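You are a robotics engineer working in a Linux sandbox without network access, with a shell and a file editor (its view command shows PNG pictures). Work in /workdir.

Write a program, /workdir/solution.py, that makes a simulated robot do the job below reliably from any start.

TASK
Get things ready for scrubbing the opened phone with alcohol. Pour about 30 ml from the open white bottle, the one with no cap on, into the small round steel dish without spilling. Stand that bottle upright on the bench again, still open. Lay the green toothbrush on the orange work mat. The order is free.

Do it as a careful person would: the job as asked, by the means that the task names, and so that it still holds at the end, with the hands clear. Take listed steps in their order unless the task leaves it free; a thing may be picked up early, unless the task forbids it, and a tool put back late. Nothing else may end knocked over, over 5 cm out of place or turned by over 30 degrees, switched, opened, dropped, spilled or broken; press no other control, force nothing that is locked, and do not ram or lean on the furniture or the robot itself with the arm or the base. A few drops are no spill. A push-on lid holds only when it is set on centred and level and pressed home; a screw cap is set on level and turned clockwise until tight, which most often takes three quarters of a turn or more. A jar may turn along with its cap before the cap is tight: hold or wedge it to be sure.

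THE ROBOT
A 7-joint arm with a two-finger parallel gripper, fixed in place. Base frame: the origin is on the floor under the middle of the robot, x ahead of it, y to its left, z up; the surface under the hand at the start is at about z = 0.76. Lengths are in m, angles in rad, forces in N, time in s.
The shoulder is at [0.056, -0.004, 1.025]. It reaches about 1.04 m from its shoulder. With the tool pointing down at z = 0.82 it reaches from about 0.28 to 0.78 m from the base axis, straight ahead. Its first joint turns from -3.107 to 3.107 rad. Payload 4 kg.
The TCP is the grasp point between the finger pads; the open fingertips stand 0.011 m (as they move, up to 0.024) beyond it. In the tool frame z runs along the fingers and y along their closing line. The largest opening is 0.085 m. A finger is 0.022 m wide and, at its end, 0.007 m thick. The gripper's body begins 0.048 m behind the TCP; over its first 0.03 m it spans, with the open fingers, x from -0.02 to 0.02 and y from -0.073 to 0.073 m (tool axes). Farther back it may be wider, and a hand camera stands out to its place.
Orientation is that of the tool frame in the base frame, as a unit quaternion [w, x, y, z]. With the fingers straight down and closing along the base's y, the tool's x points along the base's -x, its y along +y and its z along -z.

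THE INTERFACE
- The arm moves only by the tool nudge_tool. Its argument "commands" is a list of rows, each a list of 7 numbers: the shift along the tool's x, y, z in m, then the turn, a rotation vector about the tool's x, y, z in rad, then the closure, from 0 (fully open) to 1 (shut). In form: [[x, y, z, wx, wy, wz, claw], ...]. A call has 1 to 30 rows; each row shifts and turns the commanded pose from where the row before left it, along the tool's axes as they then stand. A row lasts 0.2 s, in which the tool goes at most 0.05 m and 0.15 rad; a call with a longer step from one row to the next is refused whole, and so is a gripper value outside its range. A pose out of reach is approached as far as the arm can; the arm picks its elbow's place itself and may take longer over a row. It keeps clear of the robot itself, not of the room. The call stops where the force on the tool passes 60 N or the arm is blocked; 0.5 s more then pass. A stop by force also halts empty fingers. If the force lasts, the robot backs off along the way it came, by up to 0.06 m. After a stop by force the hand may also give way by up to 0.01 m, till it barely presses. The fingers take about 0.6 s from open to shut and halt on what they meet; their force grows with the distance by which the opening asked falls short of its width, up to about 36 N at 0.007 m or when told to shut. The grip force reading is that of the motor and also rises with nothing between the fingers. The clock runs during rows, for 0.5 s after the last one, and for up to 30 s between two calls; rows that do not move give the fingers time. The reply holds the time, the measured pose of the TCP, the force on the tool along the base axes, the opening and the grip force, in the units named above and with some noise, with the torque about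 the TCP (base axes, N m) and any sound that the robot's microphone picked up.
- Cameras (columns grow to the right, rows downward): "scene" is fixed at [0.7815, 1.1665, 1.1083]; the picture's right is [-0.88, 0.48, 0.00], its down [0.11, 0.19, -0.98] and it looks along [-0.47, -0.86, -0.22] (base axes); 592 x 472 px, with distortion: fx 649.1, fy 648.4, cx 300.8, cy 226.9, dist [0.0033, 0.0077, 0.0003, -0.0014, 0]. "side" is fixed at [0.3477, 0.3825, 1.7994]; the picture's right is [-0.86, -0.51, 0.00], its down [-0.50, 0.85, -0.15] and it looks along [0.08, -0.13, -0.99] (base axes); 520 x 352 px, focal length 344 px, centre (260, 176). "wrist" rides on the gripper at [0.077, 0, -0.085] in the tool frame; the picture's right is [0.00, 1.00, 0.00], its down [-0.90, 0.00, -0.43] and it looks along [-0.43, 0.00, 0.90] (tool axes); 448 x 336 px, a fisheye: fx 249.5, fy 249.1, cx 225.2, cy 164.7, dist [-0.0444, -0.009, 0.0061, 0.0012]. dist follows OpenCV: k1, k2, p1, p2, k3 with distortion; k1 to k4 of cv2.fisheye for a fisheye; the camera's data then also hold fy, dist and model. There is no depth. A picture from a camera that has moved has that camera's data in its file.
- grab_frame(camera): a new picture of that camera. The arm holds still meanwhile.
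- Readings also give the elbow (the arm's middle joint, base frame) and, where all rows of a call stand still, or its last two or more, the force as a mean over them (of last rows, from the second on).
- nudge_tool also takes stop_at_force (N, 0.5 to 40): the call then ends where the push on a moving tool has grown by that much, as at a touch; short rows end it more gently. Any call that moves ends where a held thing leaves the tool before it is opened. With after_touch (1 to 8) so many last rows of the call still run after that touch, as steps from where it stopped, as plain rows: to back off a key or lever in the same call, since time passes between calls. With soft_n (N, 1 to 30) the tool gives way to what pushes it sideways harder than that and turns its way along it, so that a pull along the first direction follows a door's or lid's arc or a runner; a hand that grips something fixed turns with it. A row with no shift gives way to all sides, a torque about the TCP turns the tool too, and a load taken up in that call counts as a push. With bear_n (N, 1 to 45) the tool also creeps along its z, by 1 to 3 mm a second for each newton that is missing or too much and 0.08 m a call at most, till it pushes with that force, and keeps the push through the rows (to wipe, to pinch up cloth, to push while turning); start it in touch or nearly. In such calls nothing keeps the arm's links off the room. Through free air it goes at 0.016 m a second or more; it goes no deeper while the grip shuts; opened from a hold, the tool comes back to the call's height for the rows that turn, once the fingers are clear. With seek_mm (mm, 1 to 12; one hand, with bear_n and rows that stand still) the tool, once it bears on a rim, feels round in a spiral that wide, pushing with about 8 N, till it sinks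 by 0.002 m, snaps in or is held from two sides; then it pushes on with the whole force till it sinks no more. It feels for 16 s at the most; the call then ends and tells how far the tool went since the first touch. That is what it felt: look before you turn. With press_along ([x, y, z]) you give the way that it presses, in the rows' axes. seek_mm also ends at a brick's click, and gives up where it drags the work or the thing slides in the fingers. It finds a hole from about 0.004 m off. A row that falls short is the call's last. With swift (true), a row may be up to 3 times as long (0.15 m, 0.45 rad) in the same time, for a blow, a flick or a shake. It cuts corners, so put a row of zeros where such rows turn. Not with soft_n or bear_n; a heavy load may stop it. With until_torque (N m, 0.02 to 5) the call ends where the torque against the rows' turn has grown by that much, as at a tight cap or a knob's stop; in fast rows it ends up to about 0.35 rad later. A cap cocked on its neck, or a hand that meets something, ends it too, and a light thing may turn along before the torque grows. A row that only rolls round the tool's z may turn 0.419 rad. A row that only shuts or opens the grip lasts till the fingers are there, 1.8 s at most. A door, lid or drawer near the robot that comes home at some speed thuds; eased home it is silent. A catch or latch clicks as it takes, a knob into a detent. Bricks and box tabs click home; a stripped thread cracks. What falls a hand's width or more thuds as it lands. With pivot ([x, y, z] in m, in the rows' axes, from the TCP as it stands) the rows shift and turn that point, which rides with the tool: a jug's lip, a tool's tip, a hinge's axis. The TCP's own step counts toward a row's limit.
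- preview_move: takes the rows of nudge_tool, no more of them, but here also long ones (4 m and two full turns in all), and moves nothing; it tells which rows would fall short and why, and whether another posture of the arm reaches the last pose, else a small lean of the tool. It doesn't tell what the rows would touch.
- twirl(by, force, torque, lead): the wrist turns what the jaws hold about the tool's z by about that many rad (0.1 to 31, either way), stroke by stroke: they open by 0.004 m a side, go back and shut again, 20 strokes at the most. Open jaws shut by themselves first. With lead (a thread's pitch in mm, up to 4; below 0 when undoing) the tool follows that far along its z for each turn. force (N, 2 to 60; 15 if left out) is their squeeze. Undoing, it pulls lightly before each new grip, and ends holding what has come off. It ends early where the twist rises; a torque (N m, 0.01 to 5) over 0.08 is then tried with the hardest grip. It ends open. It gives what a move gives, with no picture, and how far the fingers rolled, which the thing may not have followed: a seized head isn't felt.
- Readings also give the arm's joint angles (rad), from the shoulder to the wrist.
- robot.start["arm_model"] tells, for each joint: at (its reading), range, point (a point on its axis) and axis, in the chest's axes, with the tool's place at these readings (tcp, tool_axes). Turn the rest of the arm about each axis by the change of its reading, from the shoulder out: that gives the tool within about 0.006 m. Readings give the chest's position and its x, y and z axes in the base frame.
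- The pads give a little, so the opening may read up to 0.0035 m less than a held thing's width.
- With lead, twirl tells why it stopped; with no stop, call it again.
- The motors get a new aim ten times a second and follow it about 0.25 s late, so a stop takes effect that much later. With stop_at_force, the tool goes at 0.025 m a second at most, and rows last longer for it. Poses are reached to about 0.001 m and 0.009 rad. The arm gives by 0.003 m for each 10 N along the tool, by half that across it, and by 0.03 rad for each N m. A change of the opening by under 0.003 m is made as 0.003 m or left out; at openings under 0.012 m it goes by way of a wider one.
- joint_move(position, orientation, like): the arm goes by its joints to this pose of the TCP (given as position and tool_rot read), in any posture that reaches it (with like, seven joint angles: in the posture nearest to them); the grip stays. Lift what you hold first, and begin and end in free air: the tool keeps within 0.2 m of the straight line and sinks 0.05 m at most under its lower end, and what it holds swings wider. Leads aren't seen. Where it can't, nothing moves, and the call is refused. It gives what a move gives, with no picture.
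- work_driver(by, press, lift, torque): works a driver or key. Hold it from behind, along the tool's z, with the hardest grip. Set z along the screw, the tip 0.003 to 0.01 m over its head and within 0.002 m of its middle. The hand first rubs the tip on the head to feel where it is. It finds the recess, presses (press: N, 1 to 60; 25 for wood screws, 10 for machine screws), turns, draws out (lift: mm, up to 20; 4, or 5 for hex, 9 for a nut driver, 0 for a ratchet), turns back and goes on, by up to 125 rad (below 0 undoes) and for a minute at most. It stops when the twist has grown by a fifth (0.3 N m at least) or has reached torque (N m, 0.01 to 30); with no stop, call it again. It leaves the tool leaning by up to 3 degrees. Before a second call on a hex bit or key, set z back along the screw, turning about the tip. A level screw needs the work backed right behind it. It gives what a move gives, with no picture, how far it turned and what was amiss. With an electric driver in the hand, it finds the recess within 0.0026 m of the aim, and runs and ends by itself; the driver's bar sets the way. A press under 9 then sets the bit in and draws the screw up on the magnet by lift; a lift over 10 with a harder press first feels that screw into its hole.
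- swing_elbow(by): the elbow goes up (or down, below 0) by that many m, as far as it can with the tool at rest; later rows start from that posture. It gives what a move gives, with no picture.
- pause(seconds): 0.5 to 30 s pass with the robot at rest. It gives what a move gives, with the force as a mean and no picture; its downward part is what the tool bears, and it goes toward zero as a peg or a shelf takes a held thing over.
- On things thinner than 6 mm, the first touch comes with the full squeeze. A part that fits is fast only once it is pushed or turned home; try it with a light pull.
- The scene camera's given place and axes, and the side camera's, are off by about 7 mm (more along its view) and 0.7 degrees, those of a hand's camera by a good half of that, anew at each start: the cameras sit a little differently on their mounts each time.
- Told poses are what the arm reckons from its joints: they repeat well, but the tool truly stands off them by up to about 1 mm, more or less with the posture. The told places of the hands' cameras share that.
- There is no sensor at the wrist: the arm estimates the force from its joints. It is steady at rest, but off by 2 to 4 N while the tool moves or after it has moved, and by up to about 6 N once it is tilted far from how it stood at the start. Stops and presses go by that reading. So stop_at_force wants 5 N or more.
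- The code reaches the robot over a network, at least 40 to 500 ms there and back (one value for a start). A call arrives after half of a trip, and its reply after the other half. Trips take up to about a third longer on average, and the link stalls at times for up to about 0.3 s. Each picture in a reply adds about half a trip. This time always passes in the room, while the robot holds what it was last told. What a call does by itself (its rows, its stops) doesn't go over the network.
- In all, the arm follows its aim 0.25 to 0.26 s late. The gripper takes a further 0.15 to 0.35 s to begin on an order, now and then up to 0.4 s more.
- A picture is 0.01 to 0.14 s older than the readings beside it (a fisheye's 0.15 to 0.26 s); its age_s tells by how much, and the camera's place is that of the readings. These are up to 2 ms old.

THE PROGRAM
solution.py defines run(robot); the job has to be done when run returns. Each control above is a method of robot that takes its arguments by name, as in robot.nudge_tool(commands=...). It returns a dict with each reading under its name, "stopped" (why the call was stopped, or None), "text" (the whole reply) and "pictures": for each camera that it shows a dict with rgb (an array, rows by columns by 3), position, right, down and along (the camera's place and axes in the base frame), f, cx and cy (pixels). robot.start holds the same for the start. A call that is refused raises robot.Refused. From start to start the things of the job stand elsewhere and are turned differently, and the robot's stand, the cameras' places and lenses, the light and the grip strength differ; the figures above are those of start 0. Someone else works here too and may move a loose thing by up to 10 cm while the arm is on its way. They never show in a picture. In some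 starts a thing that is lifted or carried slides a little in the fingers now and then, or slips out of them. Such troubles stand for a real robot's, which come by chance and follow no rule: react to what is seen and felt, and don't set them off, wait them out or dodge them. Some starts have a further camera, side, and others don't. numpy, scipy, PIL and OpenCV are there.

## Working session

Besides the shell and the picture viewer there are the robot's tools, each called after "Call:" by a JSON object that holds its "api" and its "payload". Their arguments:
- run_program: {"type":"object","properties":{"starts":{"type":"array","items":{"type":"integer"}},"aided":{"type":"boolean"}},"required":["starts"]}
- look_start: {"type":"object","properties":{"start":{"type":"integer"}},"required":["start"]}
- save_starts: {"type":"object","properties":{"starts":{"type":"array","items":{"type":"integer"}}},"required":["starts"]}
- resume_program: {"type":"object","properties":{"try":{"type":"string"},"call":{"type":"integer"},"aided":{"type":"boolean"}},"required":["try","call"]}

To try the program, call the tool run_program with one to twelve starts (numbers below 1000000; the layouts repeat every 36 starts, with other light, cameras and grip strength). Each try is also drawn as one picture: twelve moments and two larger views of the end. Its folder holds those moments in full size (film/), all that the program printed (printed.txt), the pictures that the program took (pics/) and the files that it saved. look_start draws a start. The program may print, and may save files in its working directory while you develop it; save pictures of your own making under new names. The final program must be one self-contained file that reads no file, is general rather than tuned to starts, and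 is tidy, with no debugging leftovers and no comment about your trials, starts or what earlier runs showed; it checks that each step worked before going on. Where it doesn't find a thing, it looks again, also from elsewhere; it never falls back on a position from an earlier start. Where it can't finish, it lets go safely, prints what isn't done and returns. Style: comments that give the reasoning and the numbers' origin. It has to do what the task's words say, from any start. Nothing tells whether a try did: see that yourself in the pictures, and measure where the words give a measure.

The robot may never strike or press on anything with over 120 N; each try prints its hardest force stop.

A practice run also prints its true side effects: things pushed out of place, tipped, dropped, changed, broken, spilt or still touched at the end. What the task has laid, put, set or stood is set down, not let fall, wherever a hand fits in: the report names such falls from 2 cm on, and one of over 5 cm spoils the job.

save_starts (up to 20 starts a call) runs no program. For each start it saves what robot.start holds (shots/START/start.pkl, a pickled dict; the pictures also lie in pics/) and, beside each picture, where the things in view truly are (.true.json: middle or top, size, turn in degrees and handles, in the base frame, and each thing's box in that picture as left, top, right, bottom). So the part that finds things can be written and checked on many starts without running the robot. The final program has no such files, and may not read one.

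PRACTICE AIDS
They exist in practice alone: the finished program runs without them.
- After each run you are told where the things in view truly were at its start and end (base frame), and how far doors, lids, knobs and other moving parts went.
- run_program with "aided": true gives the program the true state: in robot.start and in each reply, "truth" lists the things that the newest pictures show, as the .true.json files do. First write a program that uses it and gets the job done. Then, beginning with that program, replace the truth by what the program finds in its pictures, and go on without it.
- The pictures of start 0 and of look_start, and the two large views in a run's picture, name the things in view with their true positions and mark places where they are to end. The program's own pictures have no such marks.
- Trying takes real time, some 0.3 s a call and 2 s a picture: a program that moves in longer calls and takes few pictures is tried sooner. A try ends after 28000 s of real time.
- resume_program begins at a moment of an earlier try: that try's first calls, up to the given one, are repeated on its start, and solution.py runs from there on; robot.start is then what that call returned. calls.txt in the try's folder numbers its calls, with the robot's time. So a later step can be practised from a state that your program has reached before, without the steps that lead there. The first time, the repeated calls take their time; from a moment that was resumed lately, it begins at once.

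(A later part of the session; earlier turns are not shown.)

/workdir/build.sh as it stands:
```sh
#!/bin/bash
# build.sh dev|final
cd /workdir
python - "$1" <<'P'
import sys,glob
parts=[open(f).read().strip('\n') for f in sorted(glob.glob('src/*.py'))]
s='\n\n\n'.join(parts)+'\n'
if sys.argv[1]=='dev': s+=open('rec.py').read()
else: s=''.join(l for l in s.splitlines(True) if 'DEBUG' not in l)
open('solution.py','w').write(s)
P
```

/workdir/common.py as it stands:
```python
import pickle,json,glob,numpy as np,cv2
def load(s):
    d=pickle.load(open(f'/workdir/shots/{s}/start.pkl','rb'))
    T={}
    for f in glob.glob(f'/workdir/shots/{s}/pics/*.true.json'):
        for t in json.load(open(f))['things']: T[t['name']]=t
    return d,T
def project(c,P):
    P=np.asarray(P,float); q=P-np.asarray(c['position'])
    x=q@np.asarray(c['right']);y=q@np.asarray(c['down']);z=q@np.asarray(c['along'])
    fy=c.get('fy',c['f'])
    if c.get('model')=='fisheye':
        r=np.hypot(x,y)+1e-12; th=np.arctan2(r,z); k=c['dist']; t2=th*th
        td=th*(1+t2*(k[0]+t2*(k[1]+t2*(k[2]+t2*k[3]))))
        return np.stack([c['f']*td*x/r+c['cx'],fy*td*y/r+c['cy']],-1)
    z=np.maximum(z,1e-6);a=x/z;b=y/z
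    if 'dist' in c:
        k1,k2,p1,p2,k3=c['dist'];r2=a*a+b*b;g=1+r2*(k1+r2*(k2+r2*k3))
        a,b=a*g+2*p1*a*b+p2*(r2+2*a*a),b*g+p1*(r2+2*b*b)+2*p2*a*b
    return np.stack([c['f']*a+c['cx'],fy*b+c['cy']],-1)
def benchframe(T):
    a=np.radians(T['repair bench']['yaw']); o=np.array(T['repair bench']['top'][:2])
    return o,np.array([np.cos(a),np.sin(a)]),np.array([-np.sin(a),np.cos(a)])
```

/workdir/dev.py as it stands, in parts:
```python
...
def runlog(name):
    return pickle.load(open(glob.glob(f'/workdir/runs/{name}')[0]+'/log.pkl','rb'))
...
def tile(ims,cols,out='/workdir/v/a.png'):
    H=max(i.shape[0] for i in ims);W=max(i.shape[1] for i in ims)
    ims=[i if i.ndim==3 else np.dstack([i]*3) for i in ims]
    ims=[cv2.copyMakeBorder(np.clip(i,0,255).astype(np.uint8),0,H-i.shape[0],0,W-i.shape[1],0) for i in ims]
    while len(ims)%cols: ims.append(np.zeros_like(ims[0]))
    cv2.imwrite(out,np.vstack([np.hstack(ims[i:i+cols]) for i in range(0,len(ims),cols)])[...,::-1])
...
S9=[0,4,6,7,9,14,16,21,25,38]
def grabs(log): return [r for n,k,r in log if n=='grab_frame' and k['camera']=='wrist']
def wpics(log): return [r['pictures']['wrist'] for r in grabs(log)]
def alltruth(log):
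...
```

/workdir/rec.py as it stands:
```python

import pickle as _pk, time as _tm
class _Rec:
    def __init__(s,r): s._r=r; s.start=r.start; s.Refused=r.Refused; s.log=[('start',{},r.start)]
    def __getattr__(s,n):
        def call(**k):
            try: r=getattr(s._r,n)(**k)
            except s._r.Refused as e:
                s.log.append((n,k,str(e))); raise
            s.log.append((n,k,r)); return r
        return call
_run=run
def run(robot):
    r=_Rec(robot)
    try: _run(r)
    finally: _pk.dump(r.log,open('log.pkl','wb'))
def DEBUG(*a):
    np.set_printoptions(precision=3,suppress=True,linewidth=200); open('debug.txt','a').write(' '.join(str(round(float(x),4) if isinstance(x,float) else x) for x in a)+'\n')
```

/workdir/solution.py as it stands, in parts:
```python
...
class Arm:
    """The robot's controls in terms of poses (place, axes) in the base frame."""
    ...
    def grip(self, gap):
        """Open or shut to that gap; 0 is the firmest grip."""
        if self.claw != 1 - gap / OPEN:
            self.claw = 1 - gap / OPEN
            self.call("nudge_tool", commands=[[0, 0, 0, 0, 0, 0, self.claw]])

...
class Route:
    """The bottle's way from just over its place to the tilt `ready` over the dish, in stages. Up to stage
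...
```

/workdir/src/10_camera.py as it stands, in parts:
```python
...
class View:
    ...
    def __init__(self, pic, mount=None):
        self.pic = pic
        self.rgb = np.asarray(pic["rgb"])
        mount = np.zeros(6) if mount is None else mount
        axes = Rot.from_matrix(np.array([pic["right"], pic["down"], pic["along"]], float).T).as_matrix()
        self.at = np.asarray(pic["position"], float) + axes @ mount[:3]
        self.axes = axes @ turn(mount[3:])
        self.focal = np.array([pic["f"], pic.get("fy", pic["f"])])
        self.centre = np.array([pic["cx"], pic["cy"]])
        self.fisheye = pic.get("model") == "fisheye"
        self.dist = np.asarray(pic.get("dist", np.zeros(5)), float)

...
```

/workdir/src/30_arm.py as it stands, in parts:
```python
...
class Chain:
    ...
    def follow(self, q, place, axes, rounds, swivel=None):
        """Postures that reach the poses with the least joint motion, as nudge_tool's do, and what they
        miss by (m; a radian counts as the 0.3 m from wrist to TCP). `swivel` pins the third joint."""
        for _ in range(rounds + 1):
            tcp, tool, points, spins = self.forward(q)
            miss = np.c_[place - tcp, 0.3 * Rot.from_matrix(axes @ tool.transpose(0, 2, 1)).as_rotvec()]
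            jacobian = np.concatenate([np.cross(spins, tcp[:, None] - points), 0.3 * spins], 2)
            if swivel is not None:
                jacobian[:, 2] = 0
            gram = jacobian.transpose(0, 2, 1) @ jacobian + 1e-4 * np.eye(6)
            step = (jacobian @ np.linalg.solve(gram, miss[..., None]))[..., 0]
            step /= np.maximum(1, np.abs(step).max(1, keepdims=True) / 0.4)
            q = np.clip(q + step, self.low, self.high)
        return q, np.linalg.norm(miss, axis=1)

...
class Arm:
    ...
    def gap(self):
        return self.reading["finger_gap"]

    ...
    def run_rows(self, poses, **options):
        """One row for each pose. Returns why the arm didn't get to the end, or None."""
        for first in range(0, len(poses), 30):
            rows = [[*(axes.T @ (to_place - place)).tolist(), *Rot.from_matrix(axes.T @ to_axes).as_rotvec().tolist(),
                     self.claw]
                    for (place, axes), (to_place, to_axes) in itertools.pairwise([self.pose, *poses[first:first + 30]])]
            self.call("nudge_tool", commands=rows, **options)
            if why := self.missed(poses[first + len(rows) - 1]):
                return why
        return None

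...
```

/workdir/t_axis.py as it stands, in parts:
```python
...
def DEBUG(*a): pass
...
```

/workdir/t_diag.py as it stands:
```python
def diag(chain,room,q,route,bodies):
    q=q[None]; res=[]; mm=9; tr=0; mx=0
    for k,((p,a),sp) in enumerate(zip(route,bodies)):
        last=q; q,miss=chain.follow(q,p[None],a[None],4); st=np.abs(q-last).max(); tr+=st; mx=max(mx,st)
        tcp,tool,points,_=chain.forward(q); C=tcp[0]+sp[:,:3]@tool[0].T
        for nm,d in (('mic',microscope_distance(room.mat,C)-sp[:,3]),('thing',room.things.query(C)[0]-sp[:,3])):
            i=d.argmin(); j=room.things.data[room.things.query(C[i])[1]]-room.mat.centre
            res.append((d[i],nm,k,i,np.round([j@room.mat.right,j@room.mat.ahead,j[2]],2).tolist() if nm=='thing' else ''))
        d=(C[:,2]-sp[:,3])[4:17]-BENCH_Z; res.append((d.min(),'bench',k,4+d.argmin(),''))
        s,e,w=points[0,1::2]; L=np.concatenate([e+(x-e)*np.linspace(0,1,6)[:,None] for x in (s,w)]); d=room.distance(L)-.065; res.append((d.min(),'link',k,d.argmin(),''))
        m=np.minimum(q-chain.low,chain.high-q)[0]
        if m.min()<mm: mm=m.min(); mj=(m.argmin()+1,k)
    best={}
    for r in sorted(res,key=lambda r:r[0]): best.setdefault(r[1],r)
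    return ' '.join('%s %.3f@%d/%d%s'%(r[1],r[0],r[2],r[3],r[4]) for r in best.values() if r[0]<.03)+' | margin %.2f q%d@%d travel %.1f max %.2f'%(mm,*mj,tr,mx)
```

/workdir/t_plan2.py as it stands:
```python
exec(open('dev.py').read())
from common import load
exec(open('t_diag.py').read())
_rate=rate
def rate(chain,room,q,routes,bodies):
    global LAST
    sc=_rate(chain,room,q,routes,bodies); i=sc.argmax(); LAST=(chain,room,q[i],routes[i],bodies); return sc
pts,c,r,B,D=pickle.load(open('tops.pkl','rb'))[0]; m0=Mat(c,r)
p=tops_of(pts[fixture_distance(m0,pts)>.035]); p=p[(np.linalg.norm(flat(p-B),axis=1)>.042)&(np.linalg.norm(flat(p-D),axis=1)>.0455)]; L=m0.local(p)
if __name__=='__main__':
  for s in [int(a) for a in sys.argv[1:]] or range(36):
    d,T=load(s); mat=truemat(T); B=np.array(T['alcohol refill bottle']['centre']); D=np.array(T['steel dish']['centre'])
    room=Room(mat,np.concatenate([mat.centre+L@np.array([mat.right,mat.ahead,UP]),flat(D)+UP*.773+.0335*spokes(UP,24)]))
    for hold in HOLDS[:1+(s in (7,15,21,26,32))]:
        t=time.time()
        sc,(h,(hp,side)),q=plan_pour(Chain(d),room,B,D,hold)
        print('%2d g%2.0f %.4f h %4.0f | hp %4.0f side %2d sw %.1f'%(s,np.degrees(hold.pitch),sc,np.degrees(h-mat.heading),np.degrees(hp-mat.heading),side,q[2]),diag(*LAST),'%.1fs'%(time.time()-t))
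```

```bash
cd /workdir && sed -i 's/microscope_distance(room.mat/fixture_distance(room.bench/; s/room\.mat/room.bench/g' t_diag.py && cp -r src src_new; rm -r src; cp -r src_v2 src; timeout 250 python t_plan2.py 7 15 21 26 32 0 2 10 14 22 ; rm -r src; mv src_new src; echo; timeout 250 python t_plan2.py 7 15 21 26 32 0 2 10 14 22; grep -c Route src/*.py
```

```text
 7 g30 0.0038 h   60 | hp   25 side -1 sw -1.0 mic 0.006@6/4 thing 0.006@4/1[-0.03, 0.2, 0.82] bench 0.021@19/4 | margin 0.55 q7@20 travel 2.1 max 0.20 1.5s
 7 g20 0.0037 h   60 | hp   25 side -1 sw -1.0 thing 0.006@5/1[-0.03, 0.2, 0.82] mic 0.006@6/4 bench 0.017@5/12 | margin 0.46 q7@20 travel 2.2 max 0.34 1.6s
15 g30 -0.0075 h   50 | hp  115 side  1 sw -1.0 mic -0.005@16/19 thing -0.003@20/13[-0.01, 0.21, 0.84] bench 0.021@19/5 | margin 0.58 q6@20 travel 2.6 max 0.29 1.6s
15 g20 -0.0039 h   45 | hp  110 side  1 sw -1.0 mic -0.001@16/19 thing 0.004@20/13[-0.01, 0.21, 0.85] link 0.015@5/11 bench 0.017@5/12 | margin 0.66 q2@5 travel 2.7 max 0.26 1.6s
21 g30 0.0091 h   80 | hp  110 side  1 sw -1.0 mic 0.011@18/0 thing 0.017@20/13[-0.0, 0.21, 0.84] bench 0.021@19/5 | margin 0.43 q6@0 travel 2.4 max 0.30 1.5s
21 g20 0.0161 h   75 | hp  110 side  1 sw -1.0 bench 0.017@5/12 mic 0.019@18/0 thing 0.023@14/17[-0.01, 0.12, 0.77] | margin 0.53 q6@14 travel 2.5 max 0.27 1.5s
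26 g30 -0.0005 h   70 | hp  110 side  1 sw -1.0 mic 0.002@18/2 thing 0.004@20/13[-0.01, 0.21, 0.84] bench 0.021@19/5 | margin 0.45 q6@20 travel 2.4 max 0.29 1.7s
26 g20 0.0051 h   70 | hp  110 side  1 sw -1.0 mic 0.008@18/0 thing 0.008@20/13[0.0, 0.22, 0.84] bench 0.017@5/12 | margin 0.37 q6@14 travel 2.5 max 0.27 1.8s
32 g30 0.0030 h   80 | hp  110 side  1 sw -1.0 mic 0.005@16/19 thing 0.010@20/13[-0.0, 0.21, 0.84] bench 0.021@19/5 | margin 0.58 q6@0 travel 2.3 max 0.29 1.8s
32 g20 0.0085 h   80 | hp  110 side  1 sw -1.0 mic 0.011@18/0 thing 0.014@20/13[0.0, 0.22, 0.84] bench 0.017@5/12 | margin 0.58 q6@0 travel 2.4 max 0.26 1.8s
 0 g30 0.0212 h   -5 | hp    0 side -1 sw -0.5 bench 0.021@19/4 thing 0.023@14/17[0.15, 0.21, 0.77] | margin 0.55 q4@2 travel 1.9 max 0.20 1.4s
 2 g30 0.0200 h   35 | hp   25 side -1 sw -1.0 bench 0.021@19/4 thing 0.022@14/17[0.09, 0.22, 0.77] | margin 0.37 q7@20 travel 2.4 max 0.19 1.5s
10 g30 0.0206 h  -10 | hp    0 side -1 sw -1.0 bench 0.021@19/4 thing 0.023@14/17[0.16, 0.2, 0.77] | margin 0.59 q4@2 travel 1.9 max 0.21 1.4s
14 g30 0.0204 h    0 | hp    5 side -1 sw -0.5 bench 0.021@19/4 thing 0.022@14/17[0.09, 0.2, 0.77] | margin 0.74 q4@2 travel 1.8 max 0.19 1.7s
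22 g30 0.0205 h  -40 | hp  -10 side -1 sw -1.0 bench 0.021@19/4 thing 0.023@14/17[0.09, 0.2, 0.77] | margin 0.54 q4@14 travel 2.2 max 0.23 1.5s

 7 g30 0.0040 h   60 | hp   25 side -1 sw -1.0 thing 0.006@4/1[-0.03, 0.2, 0.82] mic 0.008@4/6 bench 0.022@19/4 | margin 0.54 q7@20 travel 2.1 max 0.19 1.5s
 7 g20 0.0038 h   60 | hp   25 side -1 sw -1.0 thing 0.006@5/1[-0.03, 0.2, 0.82] mic 0.008@4/6 bench 0.017@5/12 | margin 0.46 q7@20 travel 2.1 max 0.34 1.6s
15 g30 -0.0058 h   50 | hp  115 side  1 sw -1.0 thing -0.003@20/13[-0.01, 0.21, 0.84] mic -0.003@16/19 bench 0.022@19/5 | margin 0.57 q6@20 travel 2.6 max 0.29 1.7s
15 g20 -0.0018 h   45 | hp  110 side  1 sw -1.0 mic 0.001@16/19 thing 0.004@20/13[-0.01, 0.21, 0.85] link 0.015@5/11 bench 0.017@5/12 | margin 0.66 q2@5 travel 2.7 max 0.26 1.7s
21 g30 0.0091 h   80 | hp  110 side  1 sw -1.0 mic 0.011@18/0 thing 0.017@20/13[-0.0, 0.21, 0.84] bench 0.022@19/5 | margin 0.43 q6@0 travel 2.4 max 0.30 1.4s
21 g20 0.0161 h   75 | hp  110 side  1 sw -1.0 bench 0.017@5/12 mic 0.019@18/0 thing 0.024@20/13[-0.0, 0.21, 0.84] | margin 0.54 q6@14 travel 2.5 max 0.27 1.5s
26 g30 -0.0005 h   70 | hp  110 side  1 sw -1.0 mic 0.002@18/2 thing 0.004@20/13[-0.01, 0.21, 0.84] bench 0.022@19/5 | margin 0.45 q6@20 travel 2.3 max 0.29 1.7s
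26 g20 0.0052 h   70 | hp  110 side  1 sw -1.0 mic 0.008@18/0 thing 0.008@20/13[0.0, 0.22, 0.84] bench 0.017@5/12 | margin 0.38 q6@14 travel 2.4 max 0.27 1.8s
32 g30 0.0031 h   80 | hp  110 side  1 sw -1.0 mic 0.005@19/2 thing 0.010@20/13[-0.0, 0.21, 0.84] bench 0.022@19/5 | margin 0.58 q6@0 travel 2.3 max 0.29 1.7s
32 g20 0.0085 h   80 | hp  110 side  1 sw -1.0 mic 0.011@18/0 thing 0.014@20/13[0.0, 0.22, 0.84] bench 0.017@5/12 | margin 0.58 q6@0 travel 2.4 max 0.26 1.8s
 0 g30 0.0215 h   -5 | hp    0 side -1 sw -0.5 bench 0.022@19/4 thing 0.023@14/17[0.15, 0.21, 0.77] | margin 0.55 q4@2 travel 1.9 max 0.20 1.5s
 2 g30 0.0203 h   35 | hp   25 side -1 sw -1.0 bench 0.022@19/4 thing 0.023@14/17[0.09, 0.22, 0.77] | margin 0.37 q7@20 travel 2.3 max 0.18 1.6s
10 g30 0.0208 h  -10 | hp    0 side -1 sw -1.0 bench 0.022@19/4 thing 0.023@14/17[0.16, 0.2, 0.77] | margin 0.59 q4@2 travel 1.9 max 0.21 1.4s
14 g30 0.0206 h    0 | hp    5 side -1 sw -0.5 bench 0.022@19/4 thing 0.022@14/17[0.09, 0.2, 0.77] | margin 0.74 q4@2 travel 1.8 max 0.19 1.8s
22 g30 0.0207 h  -40 | hp  -10 side -1 sw -1.0 bench 0.022@19/4 thing 0.023@14/17[0.09, 0.2, 0.77] | margin 0.54 q4@14 travel 2.2 max 0.23 1.6s
src/00_head.py:0
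src/10_camera.py:0
src/20_things.py:0
src/22_round.py:0
src/24_stereo.py:0
src/30_arm.py:0
src/40_room.py:0
src/50_bottle.py:1
src/55_brush.py:0
src/60_job.py:1
```

```bash
cd /workdir && cat > fault2.py <<'P'

# fault injection: the bottle is let slide down to the bench before chosen legs
_cycle=[0]; _n=[0]; _route=[None]
_ri=Route.__init__
def _init(s,*a):
    _ri(s,*a); _cycle[0]+=1; _n[0]=0; _route[0]=s; DEBUG('cycle',_cycle[0],'legs',s.legs)
Route.__init__=_init
_rr=Arm.run_rows
def _rows(s,poses,**o):
    if s.claw==1 and s.gap>0.048 and not o:
        L=_route[0].legs
        at={1:1,2:max(2,L-1),3:L+1,4:L+5+4}.get(_cycle[0])
        if _n[0]==at:
            DEBUG('DROP at',at); s.grip(0.058); s.grip(0)
        _n[0]+=1
    return _rr(s,poses,**o)
Arm.run_rows=_rows
P
./build.sh dev; cat fault2.py >> solution.py
```

```text
(no output)
```

Call:
{"api": "run_program", "payload": {"starts": [1004,59,57]}}

```text
start 1004: the program ran to its end; ended at 562 s after 357 calls; force stops 0; side effects: alcohol refill tipped; spilled 35 ml or g; something was spilt; picture: runs/026_start1004/film.png
truly, at the start (base frame, m): alcohol refill bottle middle [0.525, 0.387, 0.817], turned 49.0 degrees; steel dish middle [0.342, 0.538, 0.771], turned 29.0 degrees; repair bench top [0.594, 0.466, 0.76], turned -45.0 degrees; cleaning toothbrush middle [0.374, 0.301, 0.766], turned -109.0 degrees; silicone work mat middle [0.25, 0.414, 0.761], turned -47.0 degrees; white usb plug middle [-0.02, 0.506, 1.176], turned -45.0 degrees; cream usb plug middle [0.013, 0.525, 1.176], turned -45.0 degrees; red usb plug middle [0.046, 0.559, 1.176], turned -45.0 degrees; white usb plug middle [0.062, 0.574, 1.176], turned -45.0 degrees; zoom knob middle [0.142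, 0.419, 1.045], turned to 0.0 degrees (shut 0.0, open 270.0); microscope head middle [0.133, 0.49, 1.034], slid to -0.0003 (shut -0.02, open 0.02); short white charging lead middle [-0.028, 0.499, 0.88]; ring light lead middle [0.068, 0.576, 0.916]; microscope boom middle [0.173, 0.633, 0.987], turned to -0.0 degrees (shut 0.0, open 40.0); focus knob middle [0.264, 0.573, 0.995], turned to -2.5 degrees (shut -180.0, open 180.0); red charging lead middle [0.022, 0.509, 0.838]
truly, at the end (base frame, m): alcohol refill bottle middle [0.278, 0.515, 0.788], turned 43.0 degrees; steel dish middle [0.342, 0.538, 0.771], turned 29.0 degrees; repair bench top [0.594, 0.466, 0.76], turned -45.0 degrees; cleaning toothbrush middle [0.3, 0.36, 0.767], turned -117.0 degrees; silicone work mat middle [0.25, 0.414, 0.761], turned -47.0 degrees; charging board middle [0.303, 0.306, 0.763], turned -117.0 degrees; zoom knob middle [0.142, 0.419, 1.045], turned to 0.0 degrees (shut 0.0, open 270.0); phone main board middle [0.253, 0.399, 0.763], turned -28.0 degrees; tin lid middle [0.379, 0.461, 0.77], turned -45.0 degrees; focus knob middle [0.264, 0.573, 0.995], turned to -2.5 degrees (shut -180.0, open 180.0); solder paste tin middle [0.379, 0.461, 0.766], turned -45.0 degrees; microscope head middle [0.133, 0.49, 1.034], slid to -0.0003 (shut -0.02, open 0.02); phone battery middle [0.199, 0.478, 0.766], turned -50.0 degrees; opened phone middle [0.187, 0.467, 0.765], turned -50.0 degrees; cotton scrap middle [0.323, 0.181, 0.761]; spout cap middle [0.399, 0.584, 0.867], turned -45.0 degrees
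truly, parts that move: zoom knob turns from 0 (shut) to 270 (open) degrees: 0 at the start, 0 to 0 on the way, 0 at the end; microscope head slides from -20 (shut) to 20 (open) mm: -0.3 at the start, -0.3 to -0.3 on the way, -0.3 at the end; microscope boom turns from 0 (shut) to 40 (open) degrees: -0 at the start, -0 to -0 on the way, -0 at the end; focus knob turns from -180 (shut) to 180 (open) degrees: -2.5 at the start, -2.5 to -2.5 on the way, -2.5 at the end; syringe plunger slides from 0 (shut) to 19 (open) mm: 0 at the start, 0 to 0 on the way, 0 at the end; heating plate dial turns from 0 (shut) to 180 (open) degrees: 0 at the start, 0 to 0 on the way, 0 at the end; bottle side slides from 0 (shut) to 5 (open) mm: -0 at the start, -0 to -0 on the way, -0 at the end; tweezers leg turns from 0 (shut) to 5 (open) degrees: -0 at the start, -0 to -0 on the way, -0 at the end
The bottle has slid in the fingers; it is set down and taken anew.
Looking again: the bottle has slipped out of the grip.
The bottle has slid in the fingers; it is set down and taken anew.
The bottle has slid in the fingers; it is set down and taken anew.
Looking again: the bottle has slipped out of the grip.
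Looking again: the open bottle isn't to be seen.
Looking again: the open bottle isn't to be seen.
Looking again: the open bottle isn't to be seen.
Not done: the pour (0 ml measured so far).
The toothbrush lies on the mat.

start 59: the program ran to its end; ended at 297 s after 236 calls; force stops 0; side effects: none; picture: runs/026_start59/film.png
truly, at the start (base frame, m): alcohol refill bottle middle [0.674, 0.382, 0.817], turned -127.0 degrees; steel dish middle [0.544, 0.545, 0.771], turned -45.0 degrees; repair bench top [0.701, 0.502, 0.76], turned -45.0 degrees; cleaning toothbrush middle [0.444, 0.313, 0.766], turned -115.0 degrees; silicone work mat middle [0.356, 0.449, 0.761], turned -47.0 degrees; syringe plunger middle [0.544, 0.263, 0.771], slid to 0.0 (shut 0.0, open 0.019); foam gasket middle [0.532, 0.249, 0.76], turned -64.0 degrees; cotton scrap middle [0.429, 0.216, 0.761]; button phone housing middle [0.547, 0.211, 0.763], turned -62.0 degrees; button phone board middle [0.566, 0.203, 0.768], turned -51.0 degrees; flux syringe middle [0.61, 0.296, 0.77], turned 27.0 degrees; charging board middle [0.409, 0.341, 0.763], turned -117.0 degrees; zoom knob middle [0.248, 0.455, 1.045], turned to 0.0 degrees (shut 0.0, open 270.0); plastic opening wedge middle [0.602, 0.328, 0.762], turned -57.0 degrees; phone main board middle [0.359, 0.435, 0.763], turned -28.0 degrees; small display middle [0.596, 0.041, 0.761], turned -44.0 degrees
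truly, at the end (base frame, m): alcohol refill bottle middle [0.677, 0.384, 0.817], turned -114.0 degrees; steel dish middle [0.544, 0.545, 0.771], turned -45.0 degrees; repair bench top [0.701, 0.502, 0.76], turned -45.0 degrees; cleaning toothbrush middle [0.404, 0.399, 0.767], turned -112.0 degrees; silicone work mat middle [0.356, 0.449, 0.761], turned -47.0 degrees; zoom knob middle [0.248, 0.455, 1.045], turned to 0.0 degrees (shut 0.0, open 270.0); phone main board middle [0.359, 0.435, 0.763], turned -28.0 degrees; charging board middle [0.409, 0.341, 0.763], turned -117.0 degrees; tin lid middle [0.485, 0.496, 0.77], turned -45.0 degrees; focus knob middle [0.37, 0.608, 0.995], turned to -2.5 degrees (shut -180.0, open 180.0); solder paste tin middle [0.485, 0.496, 0.766], turned -45.0 degrees; microscope head middle [0.239, 0.525, 1.034], slid to -0.0003 (shut -0.02, open 0.02); phone battery middle [0.309, 0.513, 0.766], turned -51.0 degrees; opened phone middle [0.298, 0.503, 0.765], turned -51.0 degrees; spout cap middle [0.505, 0.619, 0.867], turned -45.0 degrees; cotton scrap middle [0.429, 0.216, 0.761]
truly, parts that move: syringe plunger slides from 0 (shut) to 19 (open) mm: 0 at the start, 0 to 0 on the way, 0 at the end; zoom knob turns from 0 (shut) to 270 (open) degrees: 0 at the start, 0 to 0 on the way, 0 at the end; microscope head slides from -20 (shut) to 20 (open) mm: -0.3 at the start, -0.3 to -0.3 on the way, -0.3 at the end; focus knob turns from -180 (shut) to 180 (open) degrees: -2.5 at the start, -2.5 to -2.5 on the way, -2.5 at the end; heating plate dial turns from 0 (shut) to 180 (open) degrees: 0 at the start, 0 to 0 on the way, 0 at the end; bottle side slides from 0 (shut) to 5 (open) mm: -0 at the start, -0 to -0 on the way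, -0 at the end; tweezers leg turns from 0 (shut) to 5 (open) degrees: -0 at the start, -0 to -0 on the way, -0 at the end
The bottle has slid in the fingers; it is set down and taken anew.
The bottle has slid in the fingers; it is set down and taken anew.
The bottle has slid in the fingers; it is set down and taken anew.
Poured 30 ml into the dish; the bottle stands on the bench again.
The toothbrush lies on the mat.

start 57: the program ran to its end; ended at 295 s after 234 calls; force stops 0; side effects: none; picture: runs/026_start57/film.png
truly, at the start (base frame, m): alcohol refill bottle middle [0.563, 0.432, 0.817], turned -126.0 degrees; steel dish middle [0.383, 0.564, 0.771], turned -134.0 degrees; repair bench top [0.63, 0.502, 0.76], turned -45.0 degrees; cleaning toothbrush middle [0.409, 0.336, 0.766], turned -109.0 degrees; silicone work mat middle [0.285, 0.449, 0.761], turned -47.0 degrees; syringe plunger middle [0.473, 0.263, 0.771], slid to 0.0 (shut 0.0, open 0.019); button phone board middle [0.495, 0.203, 0.768], turned -51.0 degrees; flux syringe middle [0.54, 0.296, 0.77], turned 27.0 degrees; foam gasket middle [0.461, 0.249, 0.76], turned -64.0 degrees; button phone housing middle [0.476, 0.211, 0.763], turned -62.0 degrees; plastic opening wedge middle [0.531, 0.328, 0.762], turned -57.0 degrees; charging board middle [0.338, 0.341, 0.763], turned -117.0 degrees; small display middle [0.526, 0.041, 0.761], turned -44.0 degrees; zoom knob middle [0.177, 0.455, 1.045], turned to 0.0 degrees (shut 0.0, open 270.0); tin lid middle [0.414, 0.496, 0.77], turned -45.0 degrees; bottle cap middle [0.817, 0.329, 0.892], turned -105.0 degrees
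truly, at the end (base frame, m): alcohol refill bottle middle [0.561, 0.437, 0.817], turned -129.0 degrees; steel dish middle [0.383, 0.564, 0.771], turned -134.0 degrees; repair bench top [0.63, 0.502, 0.76], turned -45.0 degrees; cleaning toothbrush middle [0.336, 0.394, 0.767], turned -117.0 degrees; silicone work mat middle [0.285, 0.449, 0.761], turned -47.0 degrees; charging board middle [0.338, 0.341, 0.763], turned -117.0 degrees; phone main board middle [0.288, 0.435, 0.763], turned -28.0 degrees; zoom knob middle [0.177, 0.455, 1.045], turned to 0.0 degrees (shut 0.0, open 270.0); focus knob middle [0.299, 0.608, 0.995], turned to -2.5 degrees (shut -180.0, open 180.0); tin lid middle [0.433, 0.49, 0.77], turned -52.0 degrees; solder paste tin middle [0.433, 0.49, 0.766], turned -52.0 degrees; microscope head middle [0.168, 0.525, 1.034], slid to -0.0003 (shut -0.02, open 0.02); phone battery middle [0.239, 0.513, 0.766], turned -51.0 degrees; opened phone middle [0.227, 0.503, 0.765], turned -51.0 degrees; spout cap middle [0.435, 0.619, 0.867], turned -45.0 degrees; syringe plunger middle [0.473, 0.263, 0.771], slid to 0.0 (shut 0.0, open 0.019)
truly, parts that move: syringe plunger slides from 0 (shut) to 19 (open) mm: 0 at the start, 0 to 0 on the way, 0 at the end; zoom knob turns from 0 (shut) to 270 (open) degrees: 0 at the start, 0 to 0 on the way, 0 at the end; microscope head slides from -20 (shut) to 20 (open) mm: -0.3 at the start, -0.3 to -0.3 on the way, -0.3 at the end; focus knob turns from -180 (shut) to 180 (open) degrees: -2.5 at the start, -2.5 to -2.5 on the way, -2.5 at the end; heating plate dial turns from 0 (shut) to 180 (open) degrees: 0 at the start, 0 to 0 on the way, 0 at the end; heating plate button slides from 0 (shut) to 2 (open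) mm: -0 at the start, -0 to -0 on the way, -0 at the end; bottle side slides from 0 (shut) to 5 (open) mm: -0 at the start, -0 to -0 on the way, -0 at the end; tweezers leg turns from 0 (shut) to 5 (open) degrees: -0 at the start, -0 to -0 on the way, -0 at the end
The bottle has slid in the fingers; it is set down and taken anew.
The bottle has slid in the fingers; it is set down and taken anew.
The bottle has slid in the fingers; it is set down and taken anew.
Poured 29 ml into the dish; the bottle stands on the bench again.
The toothbrush lies on the mat.
```

```bash
cd /workdir && cat > t_held.py <<'P'
import sys,re
for name in sys.argv[1:]:
    print('==',name); cur=[]
    for l in open(f'runs/{name}/debug.txt'):
        if l.startswith('plan'):
            m=re.match(r'plan (\S+) \[(.*?)\]',l); cur.append('\n<%s: %s>'%(m.group(1),','.join(x.rstrip('.') for x in m.group(2).split())))
        if l.startswith('held'):
            m=re.match(r'held (\w+) \[(.*)\] (\S+) (\S+)',l); v=[float(x) for x in m.group(2).split()]
            cur.append('%.0f/%.0f/%.0f°(%.1f)'%(v[0],v[2],float(m.group(3)),float(m.group(4))*1e3) if m.group(1)=='True' else 'unseen(%.1f)'%(float(m.group(4))*1e3))
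        if l.startswith('top'): cur.append('POUR')
        if l.startswith('DROP'): cur.append('DROP')
        if l.startswith('cycle'): cur.append('\n '+l.strip())
        if l.startswith('down'):
            m=re.match(r'down (\w+) \[(.*?)\]',l); cur.append('down:%s%.0f'%(m.group(1)[0],float(m.group(2).split()[2])))
    print(' '.join(cur))
P
python t_held.py 026_start1004 026_start59 026_start57
python - <<'P'
exec(open('dev.py').read())
log=[l for l in runlog('026_start1004') if len(l)==3]
rd=None; ims=[]; keep=[]
for i,(n,k,r) in enumerate(log):
    if n!='grab_frame': rd=r
    else: keep.append((i,rd['finger_gap'],r))
bad=[j for j,(i,g,r) in enumerate(keep) if 0.015<g<0.048]
for j in sorted(set(b+d for b in bad for d in (-2,-1,0))):
    i,g,r=keep[j]; ims.append(cv2.putText(r['pictures']['wrist']['rgb'].copy(),'%d %.1f'%(i,g*1e3),(10,30),0,1,(255,0,0),2))
tile(ims[:9],3)
P
```

```text
== 026_start1004

<0.0068: 80,110,20> 
 cycle 1 legs 6 56/-20/20°(51.6) 57/-20/20°(51.6) DROP 33/-10/20°(51.2) unseen(0.0) 
<-0.0033: 80,105,30> 
 cycle 2 legs 5 59/-35/30°(53.2) 59/-34/30°(53.2) 59/-34/30°(53.2) 59/-35/30°(53.2) 48/-28/30°(52.0) DROP 49/-29/30°(52.0) 49/-29/30°(52.0) 49/-29/30°(52.0) down:T1 49/-29/30°(52.0) 
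 cycle 3 legs 5 59/-34/30°(52.0) 59/-34/30°(52.0) 59/-34/30°(52.0) 59/-34/30°(52.0) 59/-34/30°(52.0) 59/-34/30°(52.0) 59/-34/30°(52.0) DROP 39/-23/30°(51.2) 39/-23/30°(51.2) 39/-23/30°(51.2) 39/-23/30°(51.2) 39/-23/30°(51.2) 39/-23/30°(51.2) 39/-23/30°(51.2) down:T1 39/-23/30°(51.2) 
 cycle 4 legs 5 58/-34/30°(51.2) 58/-34/30°(51.2) 58/-34/30°(51.2) 58/-34/30°(51.2) 58/-34/30°(51.2) 58/-34/30°(51.2) 58/-34/30°(51.2) 54/-36/32°(51.2) 54/-36/32°(51.2) 54/-36/32°(51.2) POUR 54/-36/32°(51.2) 54/-36/32°(51.2) 53/-36/32°(51.2) 54/-36/32°(51.2) DROP unseen(0.0)
== 026_start59

<0.0218: -10,5,30> 
 cycle 1 legs 4 58/-34/30°(53.6) 59/-34/30°(53.6) DROP 35/-21/29°(53.6) 35/-21/30°(53.6) down:T-0 35/-22/30°(53.6) 
 cycle 2 legs 4 58/-33/30°(53.6) 58/-34/30°(53.6) 58/-33/30°(53.6) 58/-33/30°(53.6) DROP 35/-21/30°(53.6) 35/-21/30°(53.6) 35/-21/29°(53.6) 35/-21/30°(53.6) down:T0 35/-21/30°(53.6) 
 cycle 3 legs 4 58/-34/30°(53.3) 58/-34/31°(53.3) 58/-34/30°(53.3) 58/-34/30°(53.3) 58/-34/30°(53.3) 58/-34/30°(53.3) DROP 35/-21/30°(53.3) 35/-21/30°(53.3) 35/-21/30°(53.3) 35/-22/30°(53.3) 35/-21/30°(53.3) 35/-21/30°(53.3) down:T0 35/-21/30°(53.3) 
 cycle 4 legs 4 58/-34/30°(53.3) 58/-34/30°(53.3) 58/-34/30°(53.3) 58/-34/30°(53.3) 58/-33/30°(53.3) 58/-34/30°(53.3) 58/-34/30°(53.3) 58/-34/30°(53.3) 59/-34/30°(53.3) POUR 59/-34/30°(53.3) 58/-34/30°(53.3) 58/-33/30°(53.3) 58/-33/30°(53.3) DROP 36/-19/30°(51.7) 36/-19/30°(51.7) 36/-19/30°(51.7) down:F0 36/-19/30°(51.7)
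== 026_start57

<0.0172: 80,110,20> 
 cycle 1 legs 6 56/-20/20°(51.6) 57/-20/20°(51.6) DROP 35/-10/20°(51.2) 35/-10/19°(51.2) down:T2 35/-10/20°(51.2) 
 cycle 2 legs 6 57/-20/20°(51.2) 57/-20/20°(51.2) 57/-20/20°(51.2) 57/-20/20°(51.2) 57/-20/20°(51.2) 57/-20/20°(51.2) DROP 28/-20/12°(50.8) 32/-24/7°(50.8) 34/-27/3°(50.8) 34/-26/4°(50.8) 43/-28/20°(50.8) 43/-29/23°(50.8) down:T2 43/-28/23°(50.8) 
 cycle 3 legs 6 57/-20/20°(51.2) 57/-20/20°(51.2) 36/-5/20°(51.2) 32/-7/23°(51.2) down:T1 32/-7/23°(51.2) 
 cycle 4 legs 6 57/-20/20°(51.2) 57/-20/20°(51.2) 57/-21/20°(51.2) 57/-21/20°(51.2) 57/-20/20°(51.2) 57/-21/20°(51.2) 57/-20/20°(51.2) 57/-21/20°(51.2) 57/-20/20°(51.2) 58/-21/20°(51.2) 58/-21/20°(51.2) POUR 55/-23/22°(51.2) 55/-23/22°(51.2) 55/-23/22°(51.2) 55/-23/22°(51.2) DROP 50/-7/16°(51.2) 50/-7/16°(51.2) 50/-7/16°(51.2) 50/-7/16°(51.2) 50/-7/16°(51.2) down:T2 50/-7/16°(51.2)Traceback (most recent call last):
  File "<stdin>", line 10, in <module>
  File "<string>", line 11, in tile
ValueError: max() iterable argument is empty
```

View /workdir/v/a.png

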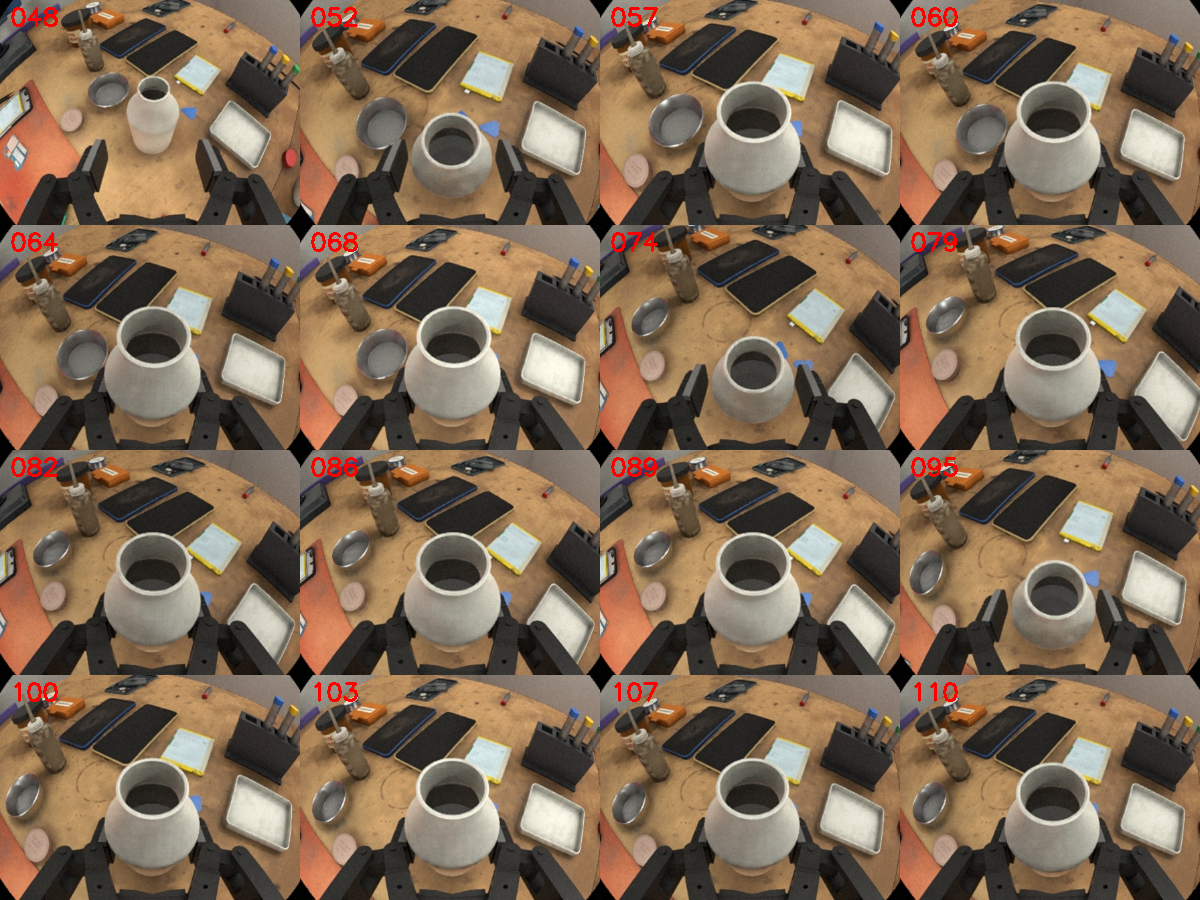

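```bash
cd /workdir && python - <<'P'
exec(open('dev.py').read())
log=[l for l in runlog('026_start1004') if len(l)==3]
rd=None; ims=[]; keep=[]
for i,(n,k,r) in enumerate(log):
    if n!='grab_frame': rd=r
    else: keep.append((i,rd['finger_gap'],r))
bad=[j for j,(i,g,r) in enumerate(keep) if g<0.005]
for j in sorted(set(b+d for b in bad for d in (-1,0,1))):
    i,g,r=keep[j]; ims.append(cv2.putText(r['pictures']['wrist']['rgb'].copy(),'%d %.1f'%(i,g*1e3),(10,30),0,1,(255,0,0),2))
tile(ims[:9],3)
for b in bad:
    for i in range(keep[b-1][0]-2,keep[b][0]):
        n,k,r=log[i]
        if n=='nudge_tool': print(i,len(k['commands']),r['clock'],r['position'],r['finger_gap'],r.get('sound'),r['stopped'])
    print()
P
```

```text
54 3 102.7 [0.4904, 0.3995, 0.8419] 0.0512 None None
57 5 105.8 [0.514, 0.3892, 0.8646] 0.0408 None stopped in row 5: the held thing left the tool; the commanded pose is now the measured one

240 4 350.8 [0.3415, 0.4686, 0.8365] 0.0512 None None
243 1 353.9 [0.342, 0.4683, 0.8369] 0.0583 None None
244 1 355.7 [0.342, 0.4683, 0.8369] 0.0 None None
245 4 357.4 [0.3797, 0.4575, 0.8363] 0.0 None None
```

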